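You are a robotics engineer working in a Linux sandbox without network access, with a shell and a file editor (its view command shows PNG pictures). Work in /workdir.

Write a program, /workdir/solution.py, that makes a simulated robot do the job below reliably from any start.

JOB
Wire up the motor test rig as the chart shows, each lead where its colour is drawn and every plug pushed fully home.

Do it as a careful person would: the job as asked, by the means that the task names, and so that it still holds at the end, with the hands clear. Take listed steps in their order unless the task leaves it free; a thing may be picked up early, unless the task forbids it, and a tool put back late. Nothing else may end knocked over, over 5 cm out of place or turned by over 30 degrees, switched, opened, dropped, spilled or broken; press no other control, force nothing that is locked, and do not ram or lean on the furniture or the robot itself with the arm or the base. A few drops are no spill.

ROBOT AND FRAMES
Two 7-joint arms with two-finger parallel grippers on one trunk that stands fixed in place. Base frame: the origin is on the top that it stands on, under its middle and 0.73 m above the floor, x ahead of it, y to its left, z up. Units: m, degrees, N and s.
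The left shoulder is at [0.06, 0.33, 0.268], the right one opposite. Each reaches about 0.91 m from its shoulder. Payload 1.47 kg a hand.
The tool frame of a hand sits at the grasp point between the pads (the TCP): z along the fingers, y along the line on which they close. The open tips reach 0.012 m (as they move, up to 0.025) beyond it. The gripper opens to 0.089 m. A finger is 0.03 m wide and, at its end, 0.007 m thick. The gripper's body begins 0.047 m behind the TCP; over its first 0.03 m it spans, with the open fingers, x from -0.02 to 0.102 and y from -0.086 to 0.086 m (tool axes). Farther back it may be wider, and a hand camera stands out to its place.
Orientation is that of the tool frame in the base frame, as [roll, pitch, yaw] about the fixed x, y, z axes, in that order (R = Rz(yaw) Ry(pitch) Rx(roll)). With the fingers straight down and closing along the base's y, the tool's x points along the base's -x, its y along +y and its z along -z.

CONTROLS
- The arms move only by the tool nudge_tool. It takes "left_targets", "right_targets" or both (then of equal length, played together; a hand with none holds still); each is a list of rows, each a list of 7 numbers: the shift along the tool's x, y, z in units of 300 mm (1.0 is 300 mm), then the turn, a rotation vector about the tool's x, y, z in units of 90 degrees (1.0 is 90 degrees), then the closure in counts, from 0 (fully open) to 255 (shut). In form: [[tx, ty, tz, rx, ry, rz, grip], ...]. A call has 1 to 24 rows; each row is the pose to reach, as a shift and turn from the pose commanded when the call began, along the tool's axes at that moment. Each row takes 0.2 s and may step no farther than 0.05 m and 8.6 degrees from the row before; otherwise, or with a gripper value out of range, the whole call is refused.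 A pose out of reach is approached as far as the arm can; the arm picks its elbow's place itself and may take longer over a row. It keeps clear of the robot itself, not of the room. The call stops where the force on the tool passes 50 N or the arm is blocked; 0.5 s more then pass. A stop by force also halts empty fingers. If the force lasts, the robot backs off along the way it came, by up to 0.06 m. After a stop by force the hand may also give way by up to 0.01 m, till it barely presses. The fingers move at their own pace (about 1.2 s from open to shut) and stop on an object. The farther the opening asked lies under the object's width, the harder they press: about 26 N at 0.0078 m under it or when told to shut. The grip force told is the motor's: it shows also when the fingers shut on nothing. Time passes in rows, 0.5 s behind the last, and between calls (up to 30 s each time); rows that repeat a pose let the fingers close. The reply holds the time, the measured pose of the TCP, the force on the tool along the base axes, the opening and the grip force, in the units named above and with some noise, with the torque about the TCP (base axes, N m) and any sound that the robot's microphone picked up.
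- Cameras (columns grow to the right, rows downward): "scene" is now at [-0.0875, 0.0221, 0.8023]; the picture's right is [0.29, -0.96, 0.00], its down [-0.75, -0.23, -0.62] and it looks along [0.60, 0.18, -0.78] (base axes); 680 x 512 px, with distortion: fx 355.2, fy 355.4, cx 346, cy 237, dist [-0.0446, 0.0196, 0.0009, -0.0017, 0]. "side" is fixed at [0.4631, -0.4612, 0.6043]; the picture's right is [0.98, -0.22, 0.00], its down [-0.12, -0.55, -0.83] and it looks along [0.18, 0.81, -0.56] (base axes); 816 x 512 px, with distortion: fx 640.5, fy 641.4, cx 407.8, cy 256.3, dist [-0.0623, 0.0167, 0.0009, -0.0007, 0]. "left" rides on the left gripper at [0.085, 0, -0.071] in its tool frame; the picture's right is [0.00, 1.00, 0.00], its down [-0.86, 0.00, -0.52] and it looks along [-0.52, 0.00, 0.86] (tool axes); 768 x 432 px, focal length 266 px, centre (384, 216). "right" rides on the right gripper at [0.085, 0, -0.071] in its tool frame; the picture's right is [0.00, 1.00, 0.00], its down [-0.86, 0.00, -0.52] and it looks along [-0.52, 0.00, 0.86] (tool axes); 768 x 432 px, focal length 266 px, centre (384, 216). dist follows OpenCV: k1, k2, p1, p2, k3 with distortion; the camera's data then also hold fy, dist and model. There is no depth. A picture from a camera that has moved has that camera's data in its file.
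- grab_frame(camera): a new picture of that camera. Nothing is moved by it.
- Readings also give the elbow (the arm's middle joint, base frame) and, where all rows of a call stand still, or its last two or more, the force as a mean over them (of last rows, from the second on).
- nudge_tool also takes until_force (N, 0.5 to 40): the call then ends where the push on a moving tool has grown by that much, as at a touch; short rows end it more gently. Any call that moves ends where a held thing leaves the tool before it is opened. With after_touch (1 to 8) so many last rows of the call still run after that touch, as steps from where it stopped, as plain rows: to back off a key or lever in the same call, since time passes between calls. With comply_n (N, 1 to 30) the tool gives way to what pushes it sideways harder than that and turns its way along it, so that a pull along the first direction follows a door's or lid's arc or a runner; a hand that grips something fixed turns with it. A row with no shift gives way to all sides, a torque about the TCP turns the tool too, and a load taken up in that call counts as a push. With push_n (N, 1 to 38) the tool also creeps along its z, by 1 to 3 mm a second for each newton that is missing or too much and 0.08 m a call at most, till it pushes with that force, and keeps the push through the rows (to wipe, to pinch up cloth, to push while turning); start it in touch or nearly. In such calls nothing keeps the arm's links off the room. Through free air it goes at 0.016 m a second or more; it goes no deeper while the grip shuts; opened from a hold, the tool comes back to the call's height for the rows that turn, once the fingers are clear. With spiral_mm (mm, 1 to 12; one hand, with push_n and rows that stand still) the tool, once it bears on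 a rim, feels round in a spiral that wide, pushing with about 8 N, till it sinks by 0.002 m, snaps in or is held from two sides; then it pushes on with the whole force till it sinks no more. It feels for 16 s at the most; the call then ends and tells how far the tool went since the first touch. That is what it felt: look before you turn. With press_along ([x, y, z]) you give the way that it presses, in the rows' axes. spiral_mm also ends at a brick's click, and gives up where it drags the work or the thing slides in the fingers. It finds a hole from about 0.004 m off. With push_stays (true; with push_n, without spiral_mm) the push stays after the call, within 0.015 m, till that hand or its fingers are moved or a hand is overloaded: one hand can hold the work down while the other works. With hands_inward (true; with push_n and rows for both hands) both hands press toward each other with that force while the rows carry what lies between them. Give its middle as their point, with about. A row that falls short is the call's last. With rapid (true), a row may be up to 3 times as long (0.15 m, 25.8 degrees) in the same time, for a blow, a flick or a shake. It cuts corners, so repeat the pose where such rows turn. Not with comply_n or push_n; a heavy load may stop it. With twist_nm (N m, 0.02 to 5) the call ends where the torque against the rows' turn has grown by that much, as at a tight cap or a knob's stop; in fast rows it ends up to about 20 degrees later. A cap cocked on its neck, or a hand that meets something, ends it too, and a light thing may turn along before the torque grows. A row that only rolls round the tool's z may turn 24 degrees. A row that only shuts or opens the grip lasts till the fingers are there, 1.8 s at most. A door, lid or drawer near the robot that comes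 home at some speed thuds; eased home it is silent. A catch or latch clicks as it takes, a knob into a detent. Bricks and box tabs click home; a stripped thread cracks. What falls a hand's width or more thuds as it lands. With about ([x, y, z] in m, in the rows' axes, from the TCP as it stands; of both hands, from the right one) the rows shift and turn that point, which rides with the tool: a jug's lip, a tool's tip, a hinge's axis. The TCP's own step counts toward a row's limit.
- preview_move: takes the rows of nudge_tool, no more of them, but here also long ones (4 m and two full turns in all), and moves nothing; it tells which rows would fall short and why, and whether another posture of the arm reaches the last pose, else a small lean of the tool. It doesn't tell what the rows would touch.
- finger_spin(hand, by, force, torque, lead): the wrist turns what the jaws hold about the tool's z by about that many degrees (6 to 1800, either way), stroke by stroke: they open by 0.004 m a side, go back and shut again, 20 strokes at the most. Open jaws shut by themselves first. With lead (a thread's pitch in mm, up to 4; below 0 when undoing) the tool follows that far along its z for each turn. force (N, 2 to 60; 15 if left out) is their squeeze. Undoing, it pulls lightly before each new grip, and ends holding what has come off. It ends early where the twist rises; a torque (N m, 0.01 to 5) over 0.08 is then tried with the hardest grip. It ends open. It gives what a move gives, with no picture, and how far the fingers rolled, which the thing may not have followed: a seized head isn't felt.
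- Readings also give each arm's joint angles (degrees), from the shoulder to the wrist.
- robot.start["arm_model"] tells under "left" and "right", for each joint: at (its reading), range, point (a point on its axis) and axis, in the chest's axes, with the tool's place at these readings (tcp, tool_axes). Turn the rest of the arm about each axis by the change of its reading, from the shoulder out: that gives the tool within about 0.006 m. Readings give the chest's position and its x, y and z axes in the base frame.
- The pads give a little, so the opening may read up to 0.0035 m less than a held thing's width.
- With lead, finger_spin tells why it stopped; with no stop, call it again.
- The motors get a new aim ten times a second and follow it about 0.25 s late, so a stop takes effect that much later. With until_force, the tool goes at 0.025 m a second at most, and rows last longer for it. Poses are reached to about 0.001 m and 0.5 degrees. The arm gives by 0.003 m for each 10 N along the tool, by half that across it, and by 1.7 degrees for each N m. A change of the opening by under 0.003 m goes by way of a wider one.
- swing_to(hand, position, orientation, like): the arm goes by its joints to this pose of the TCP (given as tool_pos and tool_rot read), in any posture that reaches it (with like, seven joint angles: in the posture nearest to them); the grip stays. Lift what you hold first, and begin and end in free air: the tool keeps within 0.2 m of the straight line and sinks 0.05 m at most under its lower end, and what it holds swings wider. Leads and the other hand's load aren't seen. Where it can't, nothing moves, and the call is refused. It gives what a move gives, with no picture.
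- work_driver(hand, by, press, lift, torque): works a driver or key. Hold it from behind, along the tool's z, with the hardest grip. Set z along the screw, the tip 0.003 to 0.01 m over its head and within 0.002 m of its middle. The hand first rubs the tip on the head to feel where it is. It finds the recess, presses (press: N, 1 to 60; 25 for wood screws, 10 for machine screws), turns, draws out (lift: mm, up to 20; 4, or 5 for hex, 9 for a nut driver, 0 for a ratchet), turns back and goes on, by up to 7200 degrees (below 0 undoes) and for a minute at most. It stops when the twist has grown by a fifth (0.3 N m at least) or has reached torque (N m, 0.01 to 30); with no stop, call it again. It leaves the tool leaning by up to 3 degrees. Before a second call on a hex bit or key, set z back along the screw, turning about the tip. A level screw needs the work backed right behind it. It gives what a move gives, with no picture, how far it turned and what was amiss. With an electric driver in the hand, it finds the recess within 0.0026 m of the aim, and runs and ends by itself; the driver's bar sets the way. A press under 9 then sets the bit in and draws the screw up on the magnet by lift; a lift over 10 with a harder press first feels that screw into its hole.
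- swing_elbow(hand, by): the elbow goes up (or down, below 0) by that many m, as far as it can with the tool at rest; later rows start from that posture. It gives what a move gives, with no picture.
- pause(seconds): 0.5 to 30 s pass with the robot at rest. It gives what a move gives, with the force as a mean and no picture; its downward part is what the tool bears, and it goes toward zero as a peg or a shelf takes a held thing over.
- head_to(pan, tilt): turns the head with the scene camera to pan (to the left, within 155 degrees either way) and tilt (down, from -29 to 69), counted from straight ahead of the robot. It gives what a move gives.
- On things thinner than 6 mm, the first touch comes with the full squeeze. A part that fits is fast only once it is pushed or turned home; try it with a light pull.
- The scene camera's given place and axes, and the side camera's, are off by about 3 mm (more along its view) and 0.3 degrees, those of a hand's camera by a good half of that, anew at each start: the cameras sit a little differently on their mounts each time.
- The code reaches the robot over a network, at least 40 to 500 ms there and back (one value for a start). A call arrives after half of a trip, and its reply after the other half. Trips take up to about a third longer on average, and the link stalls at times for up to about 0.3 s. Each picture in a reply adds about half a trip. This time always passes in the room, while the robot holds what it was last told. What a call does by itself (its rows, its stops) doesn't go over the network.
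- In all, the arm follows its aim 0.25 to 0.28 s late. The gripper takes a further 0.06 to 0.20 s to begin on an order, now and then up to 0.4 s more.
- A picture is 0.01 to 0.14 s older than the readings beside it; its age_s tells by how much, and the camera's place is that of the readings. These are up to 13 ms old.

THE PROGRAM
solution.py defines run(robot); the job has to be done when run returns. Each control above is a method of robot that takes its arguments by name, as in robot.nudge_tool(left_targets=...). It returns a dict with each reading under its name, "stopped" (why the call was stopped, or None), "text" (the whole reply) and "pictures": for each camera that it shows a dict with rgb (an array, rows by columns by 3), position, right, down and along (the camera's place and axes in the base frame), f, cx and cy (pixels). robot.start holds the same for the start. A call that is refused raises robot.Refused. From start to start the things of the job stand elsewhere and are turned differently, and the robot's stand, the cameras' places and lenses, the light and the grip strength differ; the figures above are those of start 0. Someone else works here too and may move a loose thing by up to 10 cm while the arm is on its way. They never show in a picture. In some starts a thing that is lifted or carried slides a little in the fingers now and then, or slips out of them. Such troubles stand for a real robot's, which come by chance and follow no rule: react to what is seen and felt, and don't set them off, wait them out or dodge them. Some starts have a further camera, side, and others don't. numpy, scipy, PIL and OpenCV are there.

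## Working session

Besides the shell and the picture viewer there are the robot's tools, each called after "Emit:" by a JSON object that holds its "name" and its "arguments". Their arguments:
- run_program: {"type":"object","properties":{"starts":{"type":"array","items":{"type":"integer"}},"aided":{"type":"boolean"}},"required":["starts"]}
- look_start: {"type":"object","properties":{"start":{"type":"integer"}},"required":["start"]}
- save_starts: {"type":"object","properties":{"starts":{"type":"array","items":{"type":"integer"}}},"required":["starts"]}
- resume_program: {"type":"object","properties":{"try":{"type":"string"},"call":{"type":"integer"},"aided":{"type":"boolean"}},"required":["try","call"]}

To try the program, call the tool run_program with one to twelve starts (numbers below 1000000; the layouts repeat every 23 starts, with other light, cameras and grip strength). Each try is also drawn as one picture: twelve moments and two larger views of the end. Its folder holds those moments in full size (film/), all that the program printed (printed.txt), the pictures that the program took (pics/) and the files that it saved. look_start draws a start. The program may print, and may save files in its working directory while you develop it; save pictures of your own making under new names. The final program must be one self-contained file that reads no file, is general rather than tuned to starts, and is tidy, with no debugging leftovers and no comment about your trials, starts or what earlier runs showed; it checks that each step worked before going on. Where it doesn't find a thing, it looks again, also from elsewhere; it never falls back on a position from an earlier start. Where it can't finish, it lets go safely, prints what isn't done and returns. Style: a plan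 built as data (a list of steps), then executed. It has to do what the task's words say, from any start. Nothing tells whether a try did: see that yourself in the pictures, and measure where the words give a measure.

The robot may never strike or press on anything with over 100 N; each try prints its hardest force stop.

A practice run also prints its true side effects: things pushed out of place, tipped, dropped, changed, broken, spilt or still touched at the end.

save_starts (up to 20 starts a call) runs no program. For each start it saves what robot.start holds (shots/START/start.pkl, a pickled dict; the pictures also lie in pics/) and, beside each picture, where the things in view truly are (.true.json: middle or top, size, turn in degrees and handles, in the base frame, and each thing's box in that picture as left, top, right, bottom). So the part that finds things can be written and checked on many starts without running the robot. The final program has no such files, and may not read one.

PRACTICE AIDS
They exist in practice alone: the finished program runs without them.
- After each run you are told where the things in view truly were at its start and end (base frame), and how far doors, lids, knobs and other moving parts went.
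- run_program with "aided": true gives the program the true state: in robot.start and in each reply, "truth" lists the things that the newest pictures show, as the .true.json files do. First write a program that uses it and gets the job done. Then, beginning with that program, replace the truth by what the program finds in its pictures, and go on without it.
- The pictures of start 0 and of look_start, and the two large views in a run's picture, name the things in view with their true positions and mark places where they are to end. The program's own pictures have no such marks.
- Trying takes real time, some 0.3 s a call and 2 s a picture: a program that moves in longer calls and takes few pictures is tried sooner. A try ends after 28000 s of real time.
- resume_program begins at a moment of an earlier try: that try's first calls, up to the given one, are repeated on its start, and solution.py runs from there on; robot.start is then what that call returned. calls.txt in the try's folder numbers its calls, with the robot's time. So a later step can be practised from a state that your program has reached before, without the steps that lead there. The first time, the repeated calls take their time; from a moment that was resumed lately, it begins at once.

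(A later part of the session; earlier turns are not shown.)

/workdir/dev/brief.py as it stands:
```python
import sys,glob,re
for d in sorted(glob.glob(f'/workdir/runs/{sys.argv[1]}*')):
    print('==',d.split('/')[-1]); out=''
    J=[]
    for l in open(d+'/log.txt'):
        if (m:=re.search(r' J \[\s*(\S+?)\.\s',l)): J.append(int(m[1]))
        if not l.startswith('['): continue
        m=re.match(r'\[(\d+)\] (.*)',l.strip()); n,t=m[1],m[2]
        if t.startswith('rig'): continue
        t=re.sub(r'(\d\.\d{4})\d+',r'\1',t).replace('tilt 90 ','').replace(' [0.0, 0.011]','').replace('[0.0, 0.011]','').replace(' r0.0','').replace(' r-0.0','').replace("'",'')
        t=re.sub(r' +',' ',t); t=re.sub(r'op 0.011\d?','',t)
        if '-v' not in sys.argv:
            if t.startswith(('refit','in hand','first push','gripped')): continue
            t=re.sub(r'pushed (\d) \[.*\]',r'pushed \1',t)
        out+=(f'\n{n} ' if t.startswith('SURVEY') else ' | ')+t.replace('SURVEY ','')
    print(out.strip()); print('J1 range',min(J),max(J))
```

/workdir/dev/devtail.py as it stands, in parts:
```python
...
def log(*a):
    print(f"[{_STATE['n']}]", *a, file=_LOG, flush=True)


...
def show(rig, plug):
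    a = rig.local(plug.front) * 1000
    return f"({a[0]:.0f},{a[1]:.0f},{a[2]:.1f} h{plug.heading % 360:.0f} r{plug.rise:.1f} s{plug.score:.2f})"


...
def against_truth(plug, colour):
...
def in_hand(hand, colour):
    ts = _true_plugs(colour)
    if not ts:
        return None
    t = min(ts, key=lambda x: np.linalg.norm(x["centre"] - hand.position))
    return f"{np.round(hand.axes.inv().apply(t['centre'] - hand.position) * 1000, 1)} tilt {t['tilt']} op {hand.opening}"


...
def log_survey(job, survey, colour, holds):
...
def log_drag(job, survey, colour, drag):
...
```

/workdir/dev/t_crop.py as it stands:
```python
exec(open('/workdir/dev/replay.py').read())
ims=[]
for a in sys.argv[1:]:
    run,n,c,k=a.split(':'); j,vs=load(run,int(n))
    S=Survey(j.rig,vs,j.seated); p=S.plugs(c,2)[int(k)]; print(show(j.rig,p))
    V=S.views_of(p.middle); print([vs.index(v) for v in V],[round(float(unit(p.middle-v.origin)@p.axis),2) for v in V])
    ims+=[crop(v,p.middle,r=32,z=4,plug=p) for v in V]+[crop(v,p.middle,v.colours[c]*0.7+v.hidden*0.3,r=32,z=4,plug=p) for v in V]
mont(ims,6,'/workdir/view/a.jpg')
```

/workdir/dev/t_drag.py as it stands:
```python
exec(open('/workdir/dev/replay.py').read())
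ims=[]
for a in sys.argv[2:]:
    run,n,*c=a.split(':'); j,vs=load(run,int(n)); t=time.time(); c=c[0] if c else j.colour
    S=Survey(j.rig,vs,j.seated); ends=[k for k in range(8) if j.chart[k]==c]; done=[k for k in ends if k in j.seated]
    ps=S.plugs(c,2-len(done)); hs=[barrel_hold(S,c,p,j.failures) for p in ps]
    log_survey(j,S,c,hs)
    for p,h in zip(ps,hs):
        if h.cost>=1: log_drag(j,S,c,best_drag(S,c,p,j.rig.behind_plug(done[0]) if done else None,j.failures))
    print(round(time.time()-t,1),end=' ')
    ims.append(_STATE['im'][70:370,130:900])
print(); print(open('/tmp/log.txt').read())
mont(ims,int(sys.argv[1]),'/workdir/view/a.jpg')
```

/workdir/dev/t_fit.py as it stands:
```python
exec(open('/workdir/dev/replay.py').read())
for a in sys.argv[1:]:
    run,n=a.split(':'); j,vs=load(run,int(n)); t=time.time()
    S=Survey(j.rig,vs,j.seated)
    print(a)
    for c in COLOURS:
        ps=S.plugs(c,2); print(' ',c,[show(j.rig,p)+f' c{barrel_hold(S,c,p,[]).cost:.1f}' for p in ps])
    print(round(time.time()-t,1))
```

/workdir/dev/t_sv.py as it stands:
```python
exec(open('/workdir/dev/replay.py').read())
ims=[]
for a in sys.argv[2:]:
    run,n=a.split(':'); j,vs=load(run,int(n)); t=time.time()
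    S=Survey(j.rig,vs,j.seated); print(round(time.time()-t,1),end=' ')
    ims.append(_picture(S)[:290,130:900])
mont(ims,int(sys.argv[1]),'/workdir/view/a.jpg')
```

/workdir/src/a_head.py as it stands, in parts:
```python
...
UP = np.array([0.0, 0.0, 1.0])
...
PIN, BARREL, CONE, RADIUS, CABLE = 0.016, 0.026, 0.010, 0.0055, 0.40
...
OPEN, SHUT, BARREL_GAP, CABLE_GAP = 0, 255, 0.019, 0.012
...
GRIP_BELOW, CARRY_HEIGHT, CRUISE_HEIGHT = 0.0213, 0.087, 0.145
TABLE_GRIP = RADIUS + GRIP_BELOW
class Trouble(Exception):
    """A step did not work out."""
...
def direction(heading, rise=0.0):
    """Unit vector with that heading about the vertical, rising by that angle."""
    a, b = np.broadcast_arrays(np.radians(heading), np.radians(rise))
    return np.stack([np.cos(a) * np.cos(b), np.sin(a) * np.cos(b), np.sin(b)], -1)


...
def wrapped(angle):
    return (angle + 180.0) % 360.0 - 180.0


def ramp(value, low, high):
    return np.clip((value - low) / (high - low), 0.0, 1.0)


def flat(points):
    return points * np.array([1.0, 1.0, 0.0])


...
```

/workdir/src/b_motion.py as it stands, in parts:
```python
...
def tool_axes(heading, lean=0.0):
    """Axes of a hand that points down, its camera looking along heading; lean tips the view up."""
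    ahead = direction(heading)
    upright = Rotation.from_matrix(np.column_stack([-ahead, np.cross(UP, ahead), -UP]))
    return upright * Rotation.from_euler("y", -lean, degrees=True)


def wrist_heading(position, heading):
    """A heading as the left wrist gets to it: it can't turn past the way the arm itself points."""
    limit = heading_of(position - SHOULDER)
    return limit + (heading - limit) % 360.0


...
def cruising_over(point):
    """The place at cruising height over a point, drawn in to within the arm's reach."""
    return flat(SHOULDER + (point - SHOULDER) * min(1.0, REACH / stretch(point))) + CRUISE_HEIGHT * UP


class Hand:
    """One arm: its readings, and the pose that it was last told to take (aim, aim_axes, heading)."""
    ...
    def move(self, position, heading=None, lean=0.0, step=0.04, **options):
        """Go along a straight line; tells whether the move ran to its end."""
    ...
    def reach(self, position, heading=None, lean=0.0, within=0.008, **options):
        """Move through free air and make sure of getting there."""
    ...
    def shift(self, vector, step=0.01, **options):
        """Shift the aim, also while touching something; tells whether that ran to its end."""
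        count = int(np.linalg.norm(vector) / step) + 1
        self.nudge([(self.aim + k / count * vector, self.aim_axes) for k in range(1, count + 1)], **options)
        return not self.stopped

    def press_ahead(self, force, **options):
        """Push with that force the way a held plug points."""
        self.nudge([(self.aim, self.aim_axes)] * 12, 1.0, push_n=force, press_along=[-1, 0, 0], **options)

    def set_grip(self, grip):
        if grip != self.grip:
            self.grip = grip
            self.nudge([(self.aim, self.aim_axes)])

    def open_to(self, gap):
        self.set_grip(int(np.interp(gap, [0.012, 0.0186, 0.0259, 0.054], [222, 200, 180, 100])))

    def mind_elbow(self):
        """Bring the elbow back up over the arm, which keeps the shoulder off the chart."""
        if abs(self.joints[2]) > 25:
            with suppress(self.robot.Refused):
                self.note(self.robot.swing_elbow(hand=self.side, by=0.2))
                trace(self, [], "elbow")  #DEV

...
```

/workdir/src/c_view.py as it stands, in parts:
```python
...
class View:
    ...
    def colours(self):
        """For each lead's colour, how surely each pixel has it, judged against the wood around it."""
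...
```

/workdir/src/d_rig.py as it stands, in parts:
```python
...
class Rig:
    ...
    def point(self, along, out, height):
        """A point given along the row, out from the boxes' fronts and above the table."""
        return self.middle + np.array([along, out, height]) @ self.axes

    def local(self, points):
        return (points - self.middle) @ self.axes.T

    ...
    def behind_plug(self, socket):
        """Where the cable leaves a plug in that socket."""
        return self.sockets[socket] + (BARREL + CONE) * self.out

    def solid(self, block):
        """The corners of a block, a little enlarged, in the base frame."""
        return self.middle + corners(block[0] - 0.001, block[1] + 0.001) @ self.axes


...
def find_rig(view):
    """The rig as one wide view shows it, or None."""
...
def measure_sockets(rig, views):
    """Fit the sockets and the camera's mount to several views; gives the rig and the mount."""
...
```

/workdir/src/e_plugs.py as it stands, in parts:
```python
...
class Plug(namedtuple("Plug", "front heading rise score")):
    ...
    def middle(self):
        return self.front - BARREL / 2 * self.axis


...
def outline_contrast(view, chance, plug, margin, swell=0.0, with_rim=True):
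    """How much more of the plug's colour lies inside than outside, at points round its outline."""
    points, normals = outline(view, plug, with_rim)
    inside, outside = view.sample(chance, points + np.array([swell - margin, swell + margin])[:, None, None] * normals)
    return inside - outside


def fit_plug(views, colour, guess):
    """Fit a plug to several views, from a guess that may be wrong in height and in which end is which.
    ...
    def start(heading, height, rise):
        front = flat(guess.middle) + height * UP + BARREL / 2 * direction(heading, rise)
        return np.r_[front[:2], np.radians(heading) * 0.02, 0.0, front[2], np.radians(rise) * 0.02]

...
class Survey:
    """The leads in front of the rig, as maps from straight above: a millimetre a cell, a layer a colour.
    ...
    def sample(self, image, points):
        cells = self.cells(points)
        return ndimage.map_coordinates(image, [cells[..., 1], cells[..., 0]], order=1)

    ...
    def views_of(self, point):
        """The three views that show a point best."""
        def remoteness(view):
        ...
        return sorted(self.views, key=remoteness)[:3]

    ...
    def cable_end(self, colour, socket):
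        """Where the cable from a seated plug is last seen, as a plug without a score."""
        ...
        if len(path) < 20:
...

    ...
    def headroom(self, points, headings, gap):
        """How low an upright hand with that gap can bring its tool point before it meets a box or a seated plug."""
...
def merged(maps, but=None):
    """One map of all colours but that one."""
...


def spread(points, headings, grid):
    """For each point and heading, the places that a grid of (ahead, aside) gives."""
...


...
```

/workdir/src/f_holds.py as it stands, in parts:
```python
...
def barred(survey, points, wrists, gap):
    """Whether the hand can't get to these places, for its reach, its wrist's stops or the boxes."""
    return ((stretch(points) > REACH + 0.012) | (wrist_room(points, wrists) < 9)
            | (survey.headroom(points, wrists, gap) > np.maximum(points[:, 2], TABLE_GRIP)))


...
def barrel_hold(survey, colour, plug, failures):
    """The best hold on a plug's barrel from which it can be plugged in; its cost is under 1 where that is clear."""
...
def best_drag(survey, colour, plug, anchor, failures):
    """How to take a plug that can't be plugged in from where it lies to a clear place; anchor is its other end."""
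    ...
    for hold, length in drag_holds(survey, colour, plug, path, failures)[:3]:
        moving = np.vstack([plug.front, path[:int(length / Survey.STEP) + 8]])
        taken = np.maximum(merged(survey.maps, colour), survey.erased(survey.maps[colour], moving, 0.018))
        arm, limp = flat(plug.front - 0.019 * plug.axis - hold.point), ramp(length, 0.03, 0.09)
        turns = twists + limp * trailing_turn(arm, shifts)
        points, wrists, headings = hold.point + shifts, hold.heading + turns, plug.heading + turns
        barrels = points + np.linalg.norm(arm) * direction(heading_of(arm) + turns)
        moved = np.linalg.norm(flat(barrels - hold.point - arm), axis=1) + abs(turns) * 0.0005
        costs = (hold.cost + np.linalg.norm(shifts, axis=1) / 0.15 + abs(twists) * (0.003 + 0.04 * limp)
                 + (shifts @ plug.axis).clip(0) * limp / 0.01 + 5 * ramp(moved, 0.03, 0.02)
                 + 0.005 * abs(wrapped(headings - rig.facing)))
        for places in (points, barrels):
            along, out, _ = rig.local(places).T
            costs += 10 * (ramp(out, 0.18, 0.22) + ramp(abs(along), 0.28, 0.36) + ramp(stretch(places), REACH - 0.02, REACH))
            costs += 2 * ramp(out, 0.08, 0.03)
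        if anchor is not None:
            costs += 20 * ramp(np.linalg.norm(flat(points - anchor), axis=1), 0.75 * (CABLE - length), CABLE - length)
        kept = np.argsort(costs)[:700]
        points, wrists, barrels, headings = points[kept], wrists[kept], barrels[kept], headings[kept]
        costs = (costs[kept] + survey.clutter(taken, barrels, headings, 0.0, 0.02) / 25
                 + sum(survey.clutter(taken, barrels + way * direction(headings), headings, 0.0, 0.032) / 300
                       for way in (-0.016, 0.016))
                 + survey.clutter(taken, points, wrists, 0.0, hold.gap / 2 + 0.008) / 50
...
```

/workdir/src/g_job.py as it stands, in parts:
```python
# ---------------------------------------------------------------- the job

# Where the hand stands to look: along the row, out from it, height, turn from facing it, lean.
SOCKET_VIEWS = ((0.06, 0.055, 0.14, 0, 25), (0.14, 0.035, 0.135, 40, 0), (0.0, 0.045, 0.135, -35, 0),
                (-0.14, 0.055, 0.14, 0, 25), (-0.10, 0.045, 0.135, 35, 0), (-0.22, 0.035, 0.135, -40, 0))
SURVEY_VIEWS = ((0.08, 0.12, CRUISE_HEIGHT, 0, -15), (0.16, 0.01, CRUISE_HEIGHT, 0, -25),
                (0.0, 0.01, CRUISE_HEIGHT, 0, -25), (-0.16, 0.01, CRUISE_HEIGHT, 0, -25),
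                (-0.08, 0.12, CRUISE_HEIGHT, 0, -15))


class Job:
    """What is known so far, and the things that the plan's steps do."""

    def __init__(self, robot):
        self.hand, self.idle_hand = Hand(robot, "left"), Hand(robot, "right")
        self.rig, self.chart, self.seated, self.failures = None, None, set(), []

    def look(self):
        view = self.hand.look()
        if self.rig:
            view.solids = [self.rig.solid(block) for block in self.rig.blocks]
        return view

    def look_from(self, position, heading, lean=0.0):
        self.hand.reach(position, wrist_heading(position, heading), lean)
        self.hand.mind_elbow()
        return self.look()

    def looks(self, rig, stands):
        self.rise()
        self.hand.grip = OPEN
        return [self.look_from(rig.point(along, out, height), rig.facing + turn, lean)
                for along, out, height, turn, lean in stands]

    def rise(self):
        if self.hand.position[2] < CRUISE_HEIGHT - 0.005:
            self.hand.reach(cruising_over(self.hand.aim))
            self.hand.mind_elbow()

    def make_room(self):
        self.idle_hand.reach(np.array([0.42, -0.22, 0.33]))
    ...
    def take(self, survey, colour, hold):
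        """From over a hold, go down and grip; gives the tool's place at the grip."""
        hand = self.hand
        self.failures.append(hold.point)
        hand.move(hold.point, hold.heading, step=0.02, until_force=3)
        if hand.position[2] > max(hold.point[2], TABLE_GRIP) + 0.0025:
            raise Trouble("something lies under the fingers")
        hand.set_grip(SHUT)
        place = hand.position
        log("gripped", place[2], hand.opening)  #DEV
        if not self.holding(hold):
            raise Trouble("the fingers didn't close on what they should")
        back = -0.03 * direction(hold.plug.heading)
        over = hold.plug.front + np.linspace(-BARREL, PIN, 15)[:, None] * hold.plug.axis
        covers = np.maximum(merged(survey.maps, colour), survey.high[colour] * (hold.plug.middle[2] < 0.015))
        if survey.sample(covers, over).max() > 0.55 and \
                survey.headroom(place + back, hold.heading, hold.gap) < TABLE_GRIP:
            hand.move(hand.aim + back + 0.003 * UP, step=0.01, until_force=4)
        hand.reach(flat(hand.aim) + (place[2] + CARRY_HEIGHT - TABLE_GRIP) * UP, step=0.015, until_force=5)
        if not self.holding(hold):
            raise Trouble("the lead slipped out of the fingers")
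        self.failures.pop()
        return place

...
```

View /workdir/view/a.jpg

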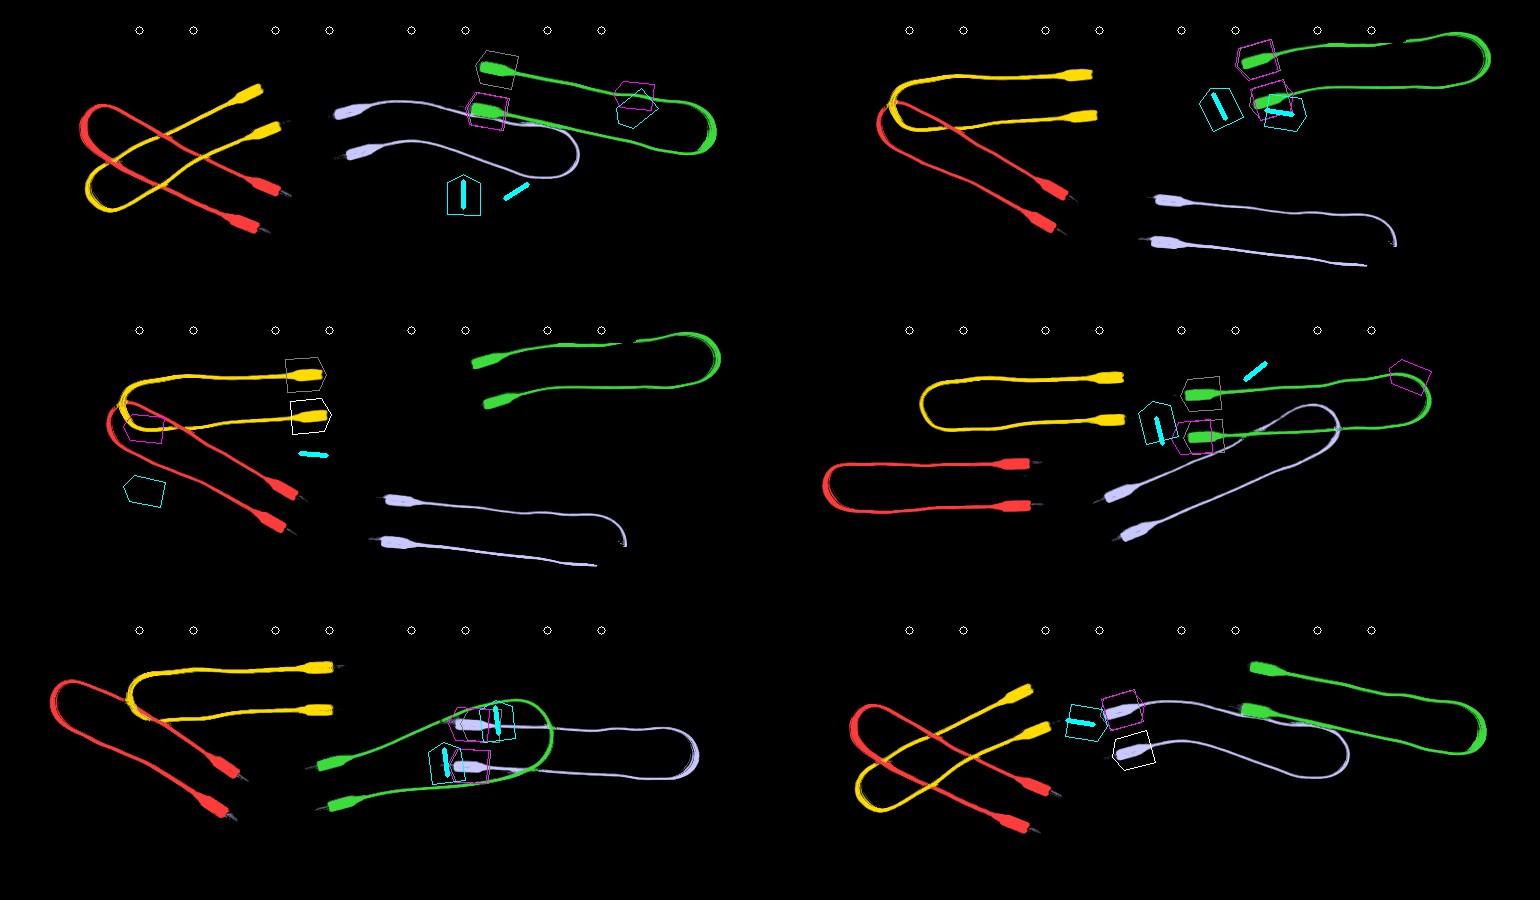

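```bash
cd /workdir; python3 - <<'E'
s=open('src/f_holds.py').read()
s=s.replace("(0.003 + 0.04 * limp)","(0.012 + 0.04 * limp)").replace("+ 0.005 * abs(wrapped(headings - rig.facing)))","+ 0.003 * abs(wrapped(headings - rig.facing)))")
s=s.replace("costs += 2 * ramp(out, 0.08, 0.03)","costs += 2 * ramp(out, 0.08, 0.03) + 20 * ramp(out, 0.045, 0.02)")
open('src/f_holds.py','w').write(s)
open('src/g_job.py','w').write('''# ---------------------------------------------------------------- the job

# Where the hand stands to look for the rig: place, heading, lean.
SEARCH_VIEWS = (((0.52, 0.26, 0.28), 135, -10), ((0.47, 0.22, 0.26), 135, -5), ((0.57, 0.29, 0.28), 135, -5),
                ((0.50, 0.24, 0.29), 115, -5), ((0.50, 0.24, 0.29), 155, -5))
# Where it stands to look at the rig: along the row, out from it, height, turn from facing it, lean.
SOCKET_VIEWS = ((0.06, 0.055, 0.14, 0, 25), (0.14, 0.035, 0.135, 40, 0), (0.0, 0.045, 0.135, -35, 0),
                (-0.14, 0.055, 0.14, 0, 25), (-0.10, 0.045, 0.135, 35, 0), (-0.22, 0.035, 0.135, -40, 0))
CHART_VIEWS = ((-0.04, -0.015, 0.2, 0, 50), (-0.09, -0.015, 0.2, 0, 50), (0.02, -0.015, 0.2, 0, 50),
               (-0.04, -0.04, 0.21, 0, 50), (-0.04, 0.02, 0.22, 0, 45))
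SURVEY_VIEWS = ((0.08, 0.12, CRUISE_HEIGHT, 0, -15), (0.16, 0.01, CRUISE_HEIGHT, 0, -25),
                (0.0, 0.01, CRUISE_HEIGHT, 0, -25), (-0.16, 0.01, CRUISE_HEIGHT, 0, -25),
                (-0.08, 0.12, CRUISE_HEIGHT, 0, -15))


class Job:
    """What is known so far, and the things that the plan's steps do."""

    def __init__(self, robot):
        self.hand, self.idle_hand = Hand(robot, "left"), Hand(robot, "right")
        self.rig, self.chart, self.seated, self.failures = None, None, set(), []

    # -- looking

    def look(self):
        view = self.hand.look()
        if self.rig:
            view.solids = [self.rig.solid(block) for block in self.rig.blocks]
        return view

    def look_from(self, position, heading, lean=0.0):
        self.hand.reach(position, wrist_heading(position, heading), lean)
        self.hand.mind_elbow()
        return self.look()

    def looks(self, rig, stands):
        self.rise()
        self.hand.grip = OPEN
        return [self.look_from(rig.point(along, out, height), rig.facing + turn, lean)
                for along, out, height, turn, lean in stands]

    def make_room(self):
        self.idle_hand.reach(np.array([0.42, -0.22, 0.33]))
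        self.hand.reach(np.array([0.47, 0.36, 0.31]), 330.0)
        self.hand.reach(np.array([0.50, 0.30, 0.30]), 230.0)

    def find_sockets(self):
        for position, heading, lean in SEARCH_VIEWS:
            rough = find_rig(self.look_from(np.array(position), heading, lean))
            with suppress(Trouble):
                if rough:
                    self.rig, self.hand.mount = measure_sockets(rough, self.looks(rough, SOCKET_VIEWS))
                    log("rig", self.rig.middle, self.rig.facing, self.hand.mount * 1000)  #DEV
                    return
        raise Trouble("the boxes and their sockets aren't found")

    def read_chart(self):
        for stand in CHART_VIEWS:
            self.chart = read_chart(self.looks(self.rig, [stand])[0], self.rig)
            if self.chart:
                return
        raise Trouble("the chart can't be read")

    # -- wiring

    def open_sockets(self, colour):
        return [k for k, drawn in enumerate(self.chart) if drawn == colour and k not in self.seated]

    def wire(self, colour):
        """Do the next thing for one lead: plug one end in, or lay a plug where it can be taken."""
        sockets = self.open_sockets(colour)
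        anchor = next((k for k in self.seated if self.chart[k] == colour), None)
        survey = Survey(self.rig, self.looks(self.rig, SURVEY_VIEWS), self.seated)
        plugs = survey.plugs(colour, len(sockets))
        holds = [barrel_hold(survey, colour, plug, self.failures) for plug in plugs]
        log_survey(self, survey, colour, holds)  #DEV
        direct = [hold for hold in holds if hold.cost < 1]
        if direct:
            hold = min(direct, key=lambda hold: hold.cost + 8 * self.rig.local(hold.point)[1])
            twins = [plug for plug in plugs if plug is not hold.plug]
            on_left = twins and np.cross(hold.plug.axis, twins[0].middle - hold.plug.middle)[2] > 0
            self.plug_in(survey, colour, hold, sockets[-1] if on_left else sockets[0])
            return
        plugs = [plug for plug in plugs if plug.score > 0.55]
        if not plugs and anchor is None:
            raise Trouble("neither of its plugs is in sight")
        tether = None if anchor is None else self.rig.behind_plug(anchor)
        drag = min((best_drag(survey, colour, plug, tether, self.failures)
                    for plug in plugs or [survey.cable_end(colour, anchor)]), key=lambda drag: drag.cost)
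        log_drag(self, survey, colour, drag)  #DEV
        if drag.cost > 50:
            raise Trouble("the fingers can't get at it")
        self.drag(survey, colour, drag)

    def rise(self):
        if self.hand.position[2] < CRUISE_HEIGHT - 0.005:
            self.hand.reach(cruising_over(self.hand.aim))
            self.hand.mind_elbow()

    def hover(self, hold):
        """Go over a hold with the fingers open just enough; gives the view from there."""
        hand = self.hand
        hand.open_to(hold.gap)
        hand.reach(cruising_over(hold.point), hold.heading)
        hand.mind_elbow()
        hand.reach(hold.point + (CARRY_HEIGHT - TABLE_GRIP) * UP, hold.heading, within=0.0015)
        return self.look()

    def take(self, survey, colour, hold):
        """From over a hold, go down, grip and lift; gives the tool's place at the grip."""
        hand = self.hand
        self.failures.append(hold.point)
        hand.move(hold.point, hold.heading, step=0.02, until_force=3)
        if hand.position[2] > max(hold.point[2], TABLE_GRIP) + 0.0018:
            raise Trouble("something lies under the fingers")
        hand.set_grip(SHUT)
        place = hand.position
        log("gripped", place[2], hand.opening)  #DEV
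        self.check_hold(hold, "the fingers didn't close on what they should")
        back = -0.03 * direction(hold.plug.heading)
        over = hold.plug.front + np.linspace(-BARREL, PIN, 15)[:, None] * hold.plug.axis
        covers = np.maximum(merged(survey.raised, colour), survey.high[colour] * (hold.plug.middle[2] < 0.015))
        if survey.sample(covers, over).max() > 0.55 and not barred(survey, place[None] + back, hold.heading, hold.gap):
            hand.move(hand.aim + back + 0.003 * UP, step=0.01, until_force=4)
        hand.reach(flat(hand.aim) + (place[2] + CARRY_HEIGHT - TABLE_GRIP) * UP, step=0.015, until_force=5)
        self.check_hold(hold, "the lead slipped out of the fingers")
        self.failures.pop()
        return place

    def check_hold(self, hold, complaint):
        low, high = (0.0095, 0.0128) if hold.gap == BARREL_GAP else (0.0008, 0.0075)
        if not low < self.hand.opening < high:
            raise Trouble(complaint)

    def drag(self, survey, colour, drag):
        hand, hold = self.hand, drag.hold
        view = self.hover(hold)
        near = spread(flat(hold.point), hold.heading, np.c_[np.zeros(9), np.linspace(-0.004, 0.004, 9)])
        log("drag seen", view.sample(view.colours[colour], near + 0.003 * UP).max(), view.sample(view.hidden * 1.0, near).mean())  #DEV
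        self.take(survey, colour, hold)
        hand.move(flat(drag.point) + hand.aim[2] * UP, drag.heading, step=0.015, until_force=4)
        self.let_go()

    def let_go(self):
        """Lay down what the fingers hold, open them and rise."""
        hand = self.hand
        if hand.grip == SHUT and hand.opening > 0.0008 and hand.position[2] > TABLE_GRIP + 0.004:
            hand.move(flat(hand.aim) + (TABLE_GRIP + 0.001) * UP, step=0.02, until_force=3)
        if hand.grip == SHUT:
            hand.open_to(np.clip(hand.opening + 0.008, CABLE_GAP, 0.03))
        self.rise()

    def plug_in(self, survey, colour, hold, socket):
        hand, rig = self.hand, self.rig
        view = self.hover(hold)
        plug = fit_plug(survey.views_of(hold.plug.middle) + [view], colour, hold.plug)
        seen = outline_contrast(view, view.colours[colour], plug, 0.002).mean()
        log("refit", show(rig, plug), round(seen, 2), against_truth(plug, colour))  #DEV
        if seen < 0.4 or np.linalg.norm(plug.front - hold.plug.front) > 0.004:
            raise Trouble("the plug isn't where it was")
        hold = hold._replace(plug=plug, point=hold.point + plug.front - hold.plug.front,
                             heading=hold.heading + wrapped(plug.heading - hold.plug.heading))
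        place = self.take(survey, colour, hold)
        lean = -plug.rise
        grip = tool_axes(hold.heading).inv().apply(plug.front - place) * [1, 0, 1]
        target = rig.sockets[socket] - tool_axes(rig.facing, lean).apply(grip)
        hand.look(); log("in hand", in_hand(hand, colour), "believed", grip * 1000)  #DEV
        along, out, height = rig.local(hand.aim)
        if out < 0.065:
            hand.reach(rig.point(along, 0.07, height), step=0.02, until_force=5)
        facing = wrist_heading(target, rig.facing)
        hand.reach(rig.point(rig.local(target)[0], 0.07, CARRY_HEIGHT), facing, step=0.02, until_force=5)
        hand.look(); log("in hand", in_hand(hand, colour))  #DEV
        self.check_hold(hold, "the plug slipped out of the fingers")
        hand.reach(target + (PIN + 0.008) * rig.out, facing, lean, step=0.02, within=0.0008)
        if not self.push_home(target):
            hand.shift(0.03 * rig.out, until_force=20)
            hand.move(rig.point(rig.local(target)[0], 0.1, CARRY_HEIGHT), step=0.02, until_force=5)
            raise Trouble("the plug didn't snap home")
        self.seated.add(socket)
        hand.open_to(BARREL_GAP)
        self.rise()

    def push_home(self, target):
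        """Push the held plug in, feeling for the hole if need be; tells whether it snapped."""
        hand, out = self.hand, self.rig.out
        hand.shift(-(PIN + 0.010) * out, until_force=5)
        log("first push", self.rig.local(hand.position) - self.rig.local(target), hand.snapped)  #DEV
        if not hand.snapped and (hand.position - target) @ out > PIN - 0.005:
            hand.press_ahead(18, spiral_mm=6)
        for force in (18, 28):
            if not hand.snapped:
                hand.press_ahead(force)
        log("pushed", self.rig.local(hand.position) - self.rig.local(target), hand.snapped)  #DEV
        return hand.snapped


def run(robot):
    job = Job(robot)
    job.make_room()
    job.find_sockets()
    job.read_chart()
    for colour in ("green", "yellow", "black", "red"):
        for _ in range(7):
            if not job.open_sockets(colour):
                break
            try:
                job.wire(colour)
            except Trouble as trouble:
                log("TROUBLE", colour, trouble)  #DEV
                job.let_go()
    log_survey(job, Survey(job.rig, job.looks(job.rig, SURVEY_VIEWS), job.seated), "red", [])  #DEV
    print("seated", len(job.seated))
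''')
s=open('src/f_holds.py').read()
s=s.replace("(survey.headroom(points, wrists, gap) > np.maximum(points[:, 2], TABLE_GRIP))","(survey.headroom(points, wrists, gap) > np.maximum(points[..., 2], TABLE_GRIP))")
open('src/f_holds.py','w').write(s)
s=open('src/g_job.py').read()
s=s.replace("place[None] + back","place + back")
open('src/g_job.py','w').write(s)
s=open('dev/brief.py').read()
s=s.replace("'first push','gripped'","'first push','gripped','drag seen'").replace(r"r'pushed (\d) \[.*\]',r'pushed \1'",r"r'pushed \[.*\]',r'pushed'").replace(".replace(' r0.0','')",".replace(',5.5 h',' h').replace(' r0.0','')")
open('dev/brief.py','w').write(s)
E
python3 dev/build.py
```

```text
1178 lines
```

Emit:
{"name": "run_program", "arguments": {"starts": [14,8], "aided": true}}

```text
start 14: the program crashed; ended at 145 s after 88 calls; force stops 2, the hardest at 50 N; side effects: none; picture: runs/013_start14/film.png
truly, at the start (base frame, m): red test lead middle [0.417, 0.113, 0.003]; red test plug middle [0.537, 0.123, 0.006], turned -155.0 degrees; red test plug middle [0.518, 0.159, 0.006], turned 11.0 degrees; yellow test lead middle [0.45, 0.198, 0.004]; yellow test plug middle [0.542, 0.267, 0.006], turned -49.0 degrees; yellow test plug middle [0.512, 0.297, 0.006], turned -51.0 degrees; green test lead middle [0.668, 0.337, 0.003]; green test plug middle [0.62, 0.211, 0.006], turned 60.0 degrees; green test plug middle [0.583, 0.232, 0.006], turned 90.0 degrees; black test lead middle [0.767, 0.433, 0.002]; black test plug middle [0.682, 0.327, 0.006], turned 62.0 degrees; black test plug middle [0.654, 0.358, 0.006], turned 60.0 degrees; wiring chart middle [0.329, 0.534, 0.133], turned 61.0 degrees
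truly, at the end (base frame, m): red test lead middle [0.417, 0.113, 0.003]; red test plug middle [0.537, 0.123, 0.006], turned -155.0 degrees; red test plug middle [0.518, 0.159, 0.006], turned 11.0 degrees; yellow test lead middle [0.45, 0.198, 0.004]; yellow test plug middle [0.542, 0.267, 0.006], turned -49.0 degrees; yellow test plug middle [0.512, 0.297, 0.006], turned -51.0 degrees; green test lead middle [0.721, 0.36, 0.019]; green test plug middle [0.594, 0.417, 0.042], turned -179.0 degrees; green test plug middle [0.652, 0.475, 0.042], turned 178.0 degrees; black test lead middle [0.767, 0.433, 0.002]; black test plug middle [0.682, 0.327, 0.006], turned 56.0 degrees; black test plug middle [0.654, 0.358, 0.006], turned 42.0 degrees; wiring chart middle [0.329, 0.534, 0.133], turned 61.0 degrees
Traceback (most recent call last):
  File "solution.py", line 1081, in run
    job.wire(colour)
    ~~~~~~~~^^^^^^^^
  File "solution.py", line 955, in wire
    self.plug_in(survey, colour, hold, sockets[-1] if on_left else sockets[0])
    ~~~~~~~~~~~~^^^^^^^^^^^^^^^^^^^^^^^^^^^^^^^^^^^^^^^^^^^^^^^^^^^^^^^^^^^^^^
  File "solution.py", line 1055, in plug_in
    self.rise()
    ~~~~~~~~~^^
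  File "solution.py", line 970, in rise
    self.hand.reach(cruising_over(self.hand.aim))
    ~~~~~~~~~~~~~~~^^^^^^^^^^^^^^^^^^^^^^^^^^^^^^
  File "solution.py", line 167, in reach
    raise Trouble(f"the {self.side} hand was stopped on its way")
<run_path>.Trouble: the left hand was stopped on its way

During handling of the above exception, another exception occurred:

Traceback (most recent call last):
  File "solution.py", line 1084, in run
    job.let_go()
    ~~~~~~~~~~^^
  File "solution.py", line 1024, in let_go
    self.rise()
    ~~~~~~~~~^^
  File "solution.py", line 970, in rise
    self.hand.reach(cruising_over(self.hand.aim))
    ~~~~~~~~~~~~~~~^^^^^^^^^^^^^^^^^^^^^^^^^^^^^^
  File "solution.py", line 167, in reach
    raise Trouble(f"the {self.side} hand was stopped on its way")
<run_path>.Trouble: the left hand was stopped on its way

start 8: the program crashed; ended at 402 s after 216 calls; force stops 2, the hardest at 50 N; side effects: none; picture: runs/013_start8/film.png
truly, at the start (base frame, m): red test lead middle [0.465, 0.081, 0.002]; red test plug middle [0.559, 0.149, 0.006], turned -124.0 degrees; red test plug middle [0.529, 0.178, 0.006], turned -166.0 degrees; yellow test lead middle [0.472, 0.207, 0.002]; yellow test plug middle [0.565, 0.276, 0.006], turned -116.0 degrees; yellow test plug middle [0.534, 0.305, 0.006], turned -147.0 degrees; green test lead middle [0.708, 0.438, 0.003]; green test plug middle [0.636, 0.323, 0.006], turned -131.0 degrees; green test plug middle [0.604, 0.35, 0.006], turned 56.0 degrees; black test lead middle [0.686, 0.34, 0.003]; black test plug middle [0.657, 0.207, 0.006], turned 145.0 degrees; black test plug middle [0.618, 0.223, 0.006], turned 147.0 degrees; wiring chart middle [0.351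, 0.545, 0.133], turned 47.0 degrees
truly, at the end (base frame, m): red test lead middle [0.465, 0.081, 0.002]; red test plug middle [0.559, 0.149, 0.006], turned -124.0 degrees; red test plug middle [0.529, 0.178, 0.006], turned -166.0 degrees; yellow test lead middle [0.472, 0.207, 0.002]; yellow test plug middle [0.565, 0.276, 0.006], turned -116.0 degrees; yellow test plug middle [0.534, 0.305, 0.006], turned -147.0 degrees; green test lead middle [0.733, 0.409, 0.03]; green test plug middle [0.594, 0.417, 0.042], turned -125.0 degrees; green test plug middle [0.652, 0.475, 0.042], turned -136.0 degrees; black test lead middle [0.699, 0.331, 0.006]; black test plug middle [0.655, 0.204, 0.006], turned 146.0 degrees; black test plug middle [0.618, 0.222, 0.006], turned 150.0 degrees; wiring chart middle [0.351, 0.545, 0.133], turned 47.0 degrees
Traceback (most recent call last):
  File "solution.py", line 1081, in run
    job.wire(colour)
    ~~~~~~~~^^^^^^^^
  File "solution.py", line 955, in wire
    self.plug_in(survey, colour, hold, sockets[-1] if on_left else sockets[0])
    ~~~~~~~~~~~~^^^^^^^^^^^^^^^^^^^^^^^^^^^^^^^^^^^^^^^^^^^^^^^^^^^^^^^^^^^^^^
  File "solution.py", line 1055, in plug_in
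    self.rise()
    ~~~~~~~~~^^
  File "solution.py", line 970, in rise
    self.hand.reach(cruising_over(self.hand.aim))
    ~~~~~~~~~~~~~~~^^^^^^^^^^^^^^^^^^^^^^^^^^^^^^
  File "solution.py", line 167, in reach
    raise Trouble(f"the {self.side} hand was stopped on its way")
<run_path>.Trouble: the left hand was stopped on its way

During handling of the above exception, another exception occurred:

Traceback (most recent call last):
  File "solution.py", line 1084, in run
    job.let_go()
    ~~~~~~~~~~^^
  File "solution.py", line 1024, in let_go
    self.rise()
    ~~~~~~~~~^^
  File "solution.py", line 970, in rise
    self.hand.reach(cruising_over(self.hand.aim))
    ~~~~~~~~~~~~~~~^^^^^^^^^^^^^^^^^^^^^^^^^^^^^^
  File "solution.py", line 167, in reach
    raise Trouble(f"the {self.side} hand was stopped on its way")
<run_path>.Trouble: the left hand was stopped on its way
```

```bash
cd /workdir; python3 dev/brief.py 013 -v; tail -n 17 runs/013_start14/log.txt | cut -c1-330; tail -5 runs/013_start14/calls.txt | cut -c1-400
```

```text
== 013_start14
39 green [] [(-42,177 h240 s1.00) c0.0, (-53,136 h241 s1.00) c0.0] | refit (-53,136 h241 s1.00) 1.0 err ahead -0.6 side 0.3 z -0.5 | gripped 0.0276 0.0114 | in hand [-8.2 -0.3 21.8]  believed [-18.0687 -0. 22.1 ] | in hand [-7.6 0. 22.3]  | first push [ 0.0007 0.008 -0.0003] False | pushed [-0.0004 -0.0007 0.0008] True
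72 green [6] [(-40,171 h220 s1.00) c0.0] | refit (-40,171 h220 s1.00) 1.0 err ahead 0.4 side 0.3 z -0.5 | gripped 0.0266 0.0111 | in hand [-10.5 -0.1 20.5]  believed [-20.5478 0. 21.1 ] | in hand [-10.8 -0.3 20.7]  | first push [ 0.0005 0.0083 -0.0001] False | pushed [-0.0005 -0.0007 0.0009] True | TROUBLE green the left hand was stopped on its way
J1 range -45 21
== 013_start8
35 green [] [(48,107 h228 s1.00) c1.4, (45,65 h229 s1.00) c10.0] | DRAG [ 55. 107.] h48 gap 0.019 c0.6 to [ 18. 107.] h48 c1.3 | drag seen 1.0 0.0 | gripped 0.0279 0.0114
59 green [] [(45,66 h232 s1.00) c10.0, (11,109 h228 s0.99) c0.0] | refit (11,109 h229 s0.99) 1.0 err ahead -1.2 side -0.2 z -0.5 | gripped 0.0281 0.0113 | in hand [-10.9 0.3 22.2]  believed [-19.7369 0. 22.6 ] | in hand [-10.4 0.3 21.8]  | first push [-0.0004 0.0109 -0.0002] False | pushed [-0.0012 0.0007 0.0007] True
94 green [5] [(44,66 h233 s1.00) c10.0] | DRAG [175. 67.] h209 gap 0.012 c2.3 to [175. 80.] h227 c7.2 | drag seen 1.0 0.0 | gripped 0.025 0.0029
121 green [5] [(42,64 h218 s1.00) c10.0] | DRAG [124. 92.] h184 gap 0.012 c2.1 to [124. 154.] h147 c4.1 | drag seen 1.0 0.0 | gripped 0.027 0.002 | TROUBLE green the left hand was stopped on its way
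146 green [5] [(39,65 h226 s1.00) c10.0] | DRAG [127. 66.] h217 gap 0.012 c1.6 to [140. 141.] h171 c3.8 | drag seen 1.0 0.0 | gripped 0.0251 0.0033
172 green [5] [(130,58,5.4 h128 r-15.6 s0.98) c3.4] | DRAG [129. 64.] h128 gap 0.019 c0.3 to [67. 77.] h128 c1.0 | drag seen 1.0 0.0 | gripped 0.0272 0.0112
198 green [5] [(65,70 h141 s1.00) c0.0] | refit (65,70 h141 s1.00) 1.0 err ahead -0.6 side -1.1 z -0.5 [-0.002, 0.013] | gripped 0.0253 0.0113 | in hand [-9.4 0.1 19.3]  believed [-19.1119 0. 19.8 ] | in hand [-9.3 -0. 20.1]  | first push [-0.0004 0.0053 -0.0003] False | pushed [-0.0011 -0.0002 0.0007] True | TROUBLE green the left hand was stopped on its way
J1 range -82 20
  .78 t125.1 unz [600.6 286.2  26.6] h219.9 J [ 0. 36. 12.] F [ 0.4  0.8 -0.2] op 0.0111   
[78] gripped 0.0266 0.0111
  .79 t128.4 unz [600.2 286.7  87.5] h219.9 J [-0. 30. 13.] F [-0.4 -0.6  0.4] op 0.0111 {'until_force': 5}  
  .80 look
[80] in hand [-10.5  -0.1  20.5] tilt 90 op 0.0111 believed [-20.5478   0.      21.1   ]
  .81 t135.5 unz [715.3 183.4  85.6] h135.1 J [-27.  33.  26.] F [-0.  -1.   0.1] op 0.0111 {'until_force': 5}  
  .82 look
[82] in hand [-10.8  -0.3  20.7] tilt 90 op 0.0111
  .83 t136.9 unz [715.  159.6  63.2] h135.1 J [-29.  32.  25.] F [-0.9 -0.1  0.1] op 0.0111   
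  .84 t138.6 unz [715.2 144.   62.8] h135.2 J [-30.  31.  25.] F [-0.8 -3.7  0.6] op 0.0111 {'until_force': 5} stopped in row 3 (left hand): the force on the tool changed by as much as was asked; the c 
[84] first push [ 0.0005  0.0083 -0.0001] False
  .85 t141.6 unz [714.2 135.   63.8] h134.3 J [-33.  29.  26.] F [ 5.2 19.  -8.2] op 0.0111 {'push_n': 18, 'press_along': [-1, 0, 0]}  ['heard: snap']
[85] pushed [-0.0005 -0.0007  0.0009] True
  .86 t143.0 unz [714.3 135.1  63.7] h134.3 J [-33.  29.  26.] F [-0.5 -0.8  0.1] op 0.0202   
  .87 t144.0 unz [715.4 130.   80.7] h135.0 J [-33.  27.  26.] F [ 0.9  0.4 -1.5] op 0.0202  stopped in row 3 (left hand): the force on the tool passed its limit at 50 N (the readings 
[87] TROUBLE green the left hand was stopped on its way
  .88 t144.9 unz [715.  130.3  85.3] h134.9 J [-32.  26.  26.] F [0.6 0.1 1.1] op 0.0201  stopped in row 2 (left hand): the force on the tool passed its limit at 50 N (the readings 
84 138.6 s nudge_tool
85 141.6 s nudge_tool
86 143.0 s nudge_tool
87 144.0 s nudge_tool
88 144.9 s nudge_tool
```

```bash
cd /workdir; ls runs/013_start14/film; tail -n 7 runs/013_start8/log.txt | cut -c1-330; grep -A3 "pushed" runs/013_start14/log.txt | head -4 | cut -c1-250;  grep -B2 "TROUBLE" runs/013_start8/log.txt | head -3 | cut -c1-250
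```

```text
00_0s.png
01_13s.png
02_26s.png
03_32s.png
04_47s.png
05_64s.png
06_84s.png
07_97s.png
08_108s.png
09_115s.png
10_136s.png
11_145s.png
[212] first push [-0.0004  0.0053 -0.0003] False
  .213 t397.8 unz [796.4 134.1  62.6] h134.1 J [-25.  38.  14.] F [ 7.3 19.  -6.5] op 0.0113 {'push_n': 18, 'press_along': [-1, 0, 0]}  ['heard: snap']
[213] pushed [-0.0011 -0.0002  0.0007] True
  .214 t399.6 unz [796.5 134.2  62.6] h134.1 J [-25.  38.  14.] F [-0.3  0.3 -0.3] op 0.0197   
  .215 t400.7 unz [795.  130.   67.7] h134.4 J [-24.  38.  14.] F [ 1.2 -0.1  0.4] op 0.0195  stopped in row 2 (left hand): the force on the tool passed its limit at 50 N (the readings 
[215] TROUBLE green the left hand was stopped on its way
  .216 t401.9 unz [794.6 130.   87.3] h134.5 J [-24.  36.  14.] F [0.4 1.1 2.1] op 0.0199  stopped in row 2 (left hand): the force on the tool passed its limit at 50 N (the readings 
[55] pushed [-0.0004 -0.0007  0.0008] True
  .56 t92.6 unz [796.3 132.8  64.8] h134.2 J [-26.  38.  16.] F [-0.6  0.1  0.3] op 0.0201   
  .57 t94.0 unz [798.4 122.5 145.4] h134.9 J [-26.  33.  16.] F [-0.7  0.1  0.1] op 0.0201   
  .58 t95.0 unz [797.1 132.2 144.4] h134.2 J [-26.  33.  16.] F [-0.1  0.   0. ] op 0.0201   
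[128] gripped 0.027 0.002
  .129 t238.3 unz [745.2 203.6  69.7] h183.9 J [-18.  39.  16.] F [-0.9 -1.9 -2.5] op 0.002 {'until_force': 5} stopped in row 5 (left hand): the force on the tool changed by as much as was asked; the c 
[129] TROUBLE green the left hand was stopped on its way
```

View /workdir/runs/013_start14/film.png

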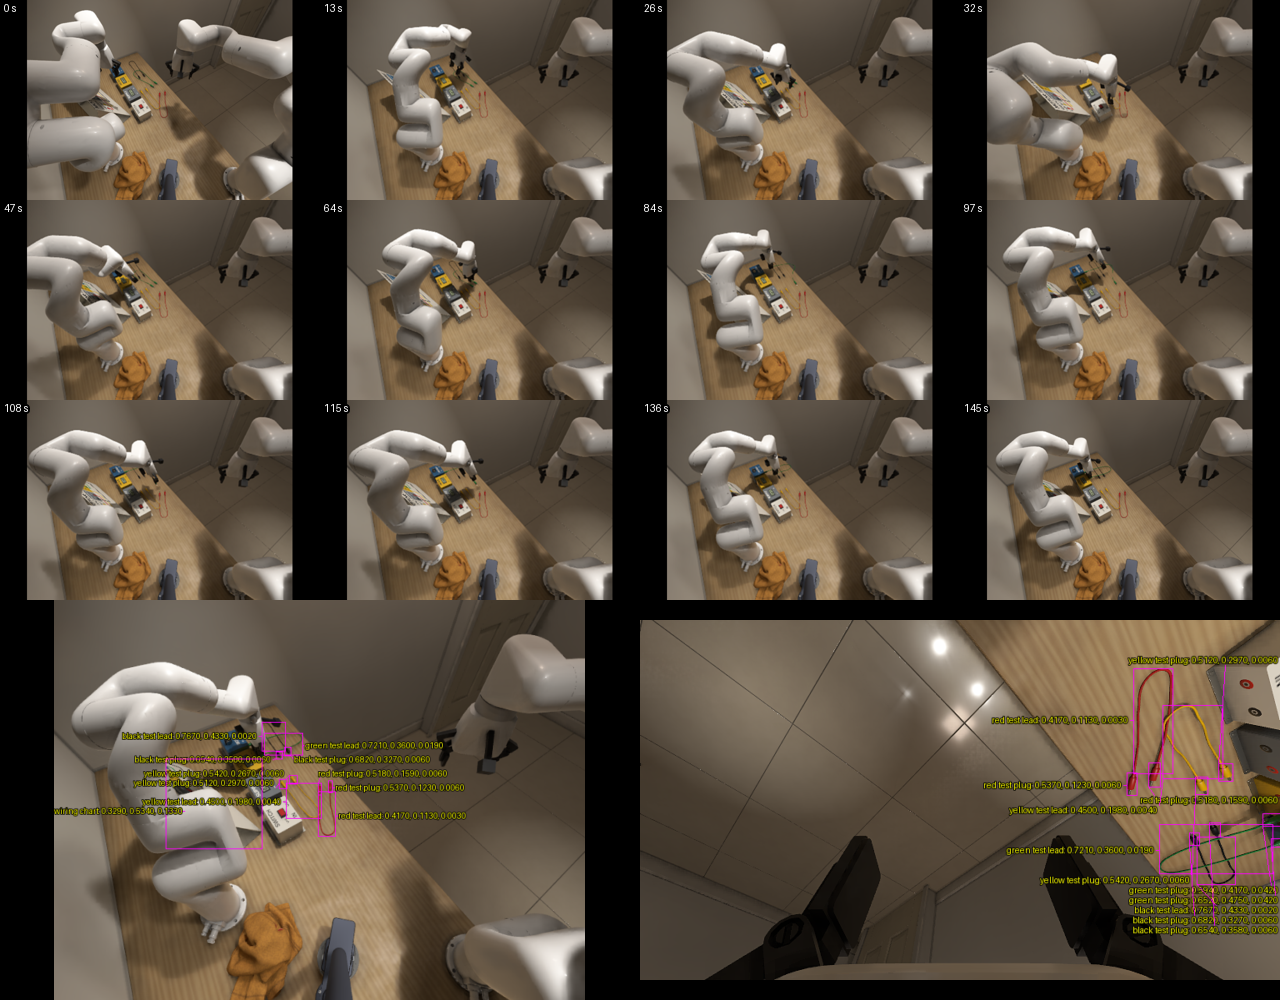

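```bash
cd /workdir; cat > solution.py <<'E'
import numpy as np
M=np.array([[1,1,0],[1,-1,0],[0,0,2**.5]])/2**.5
def run(robot):
    def p(t,r): print(t,np.round(M@r['left_tool_pos']*1000,1),r['left_tool_rot'],np.round(M@r['left_wrist_force'],1),r['left_opening'],r.get('stopped'))
    p('start',robot.start); print(robot.start['text'][-600:])
    p('pause',robot.pause(seconds=1))
    p('zero',robot.nudge_tool(left_targets=[[0,0,0,0,0,0,255]]*3))
    p('open',robot.nudge_tool(left_targets=[[0,0,0,0,0,0,199]]))
    p('zero',robot.nudge_tool(left_targets=[[0,0,0,0,0,0,199]]*3))
    p('back 5',robot.nudge_tool(left_targets=[[0.005/0.3,0,0,0,0,0,199]]*3))
    p('back 5',robot.nudge_tool(left_targets=[[0.005/0.3,0,0,0,0,0,199]]*3))
    p('up 5',robot.nudge_tool(left_targets=[[0,0,-0.005/0.3,0,0,0,199]]*3))
    p('up 40',robot.nudge_tool(left_targets=[[0,0,-0.04/0.3,0,0,0,199]]*3))
E
```

```text
(no output)
```

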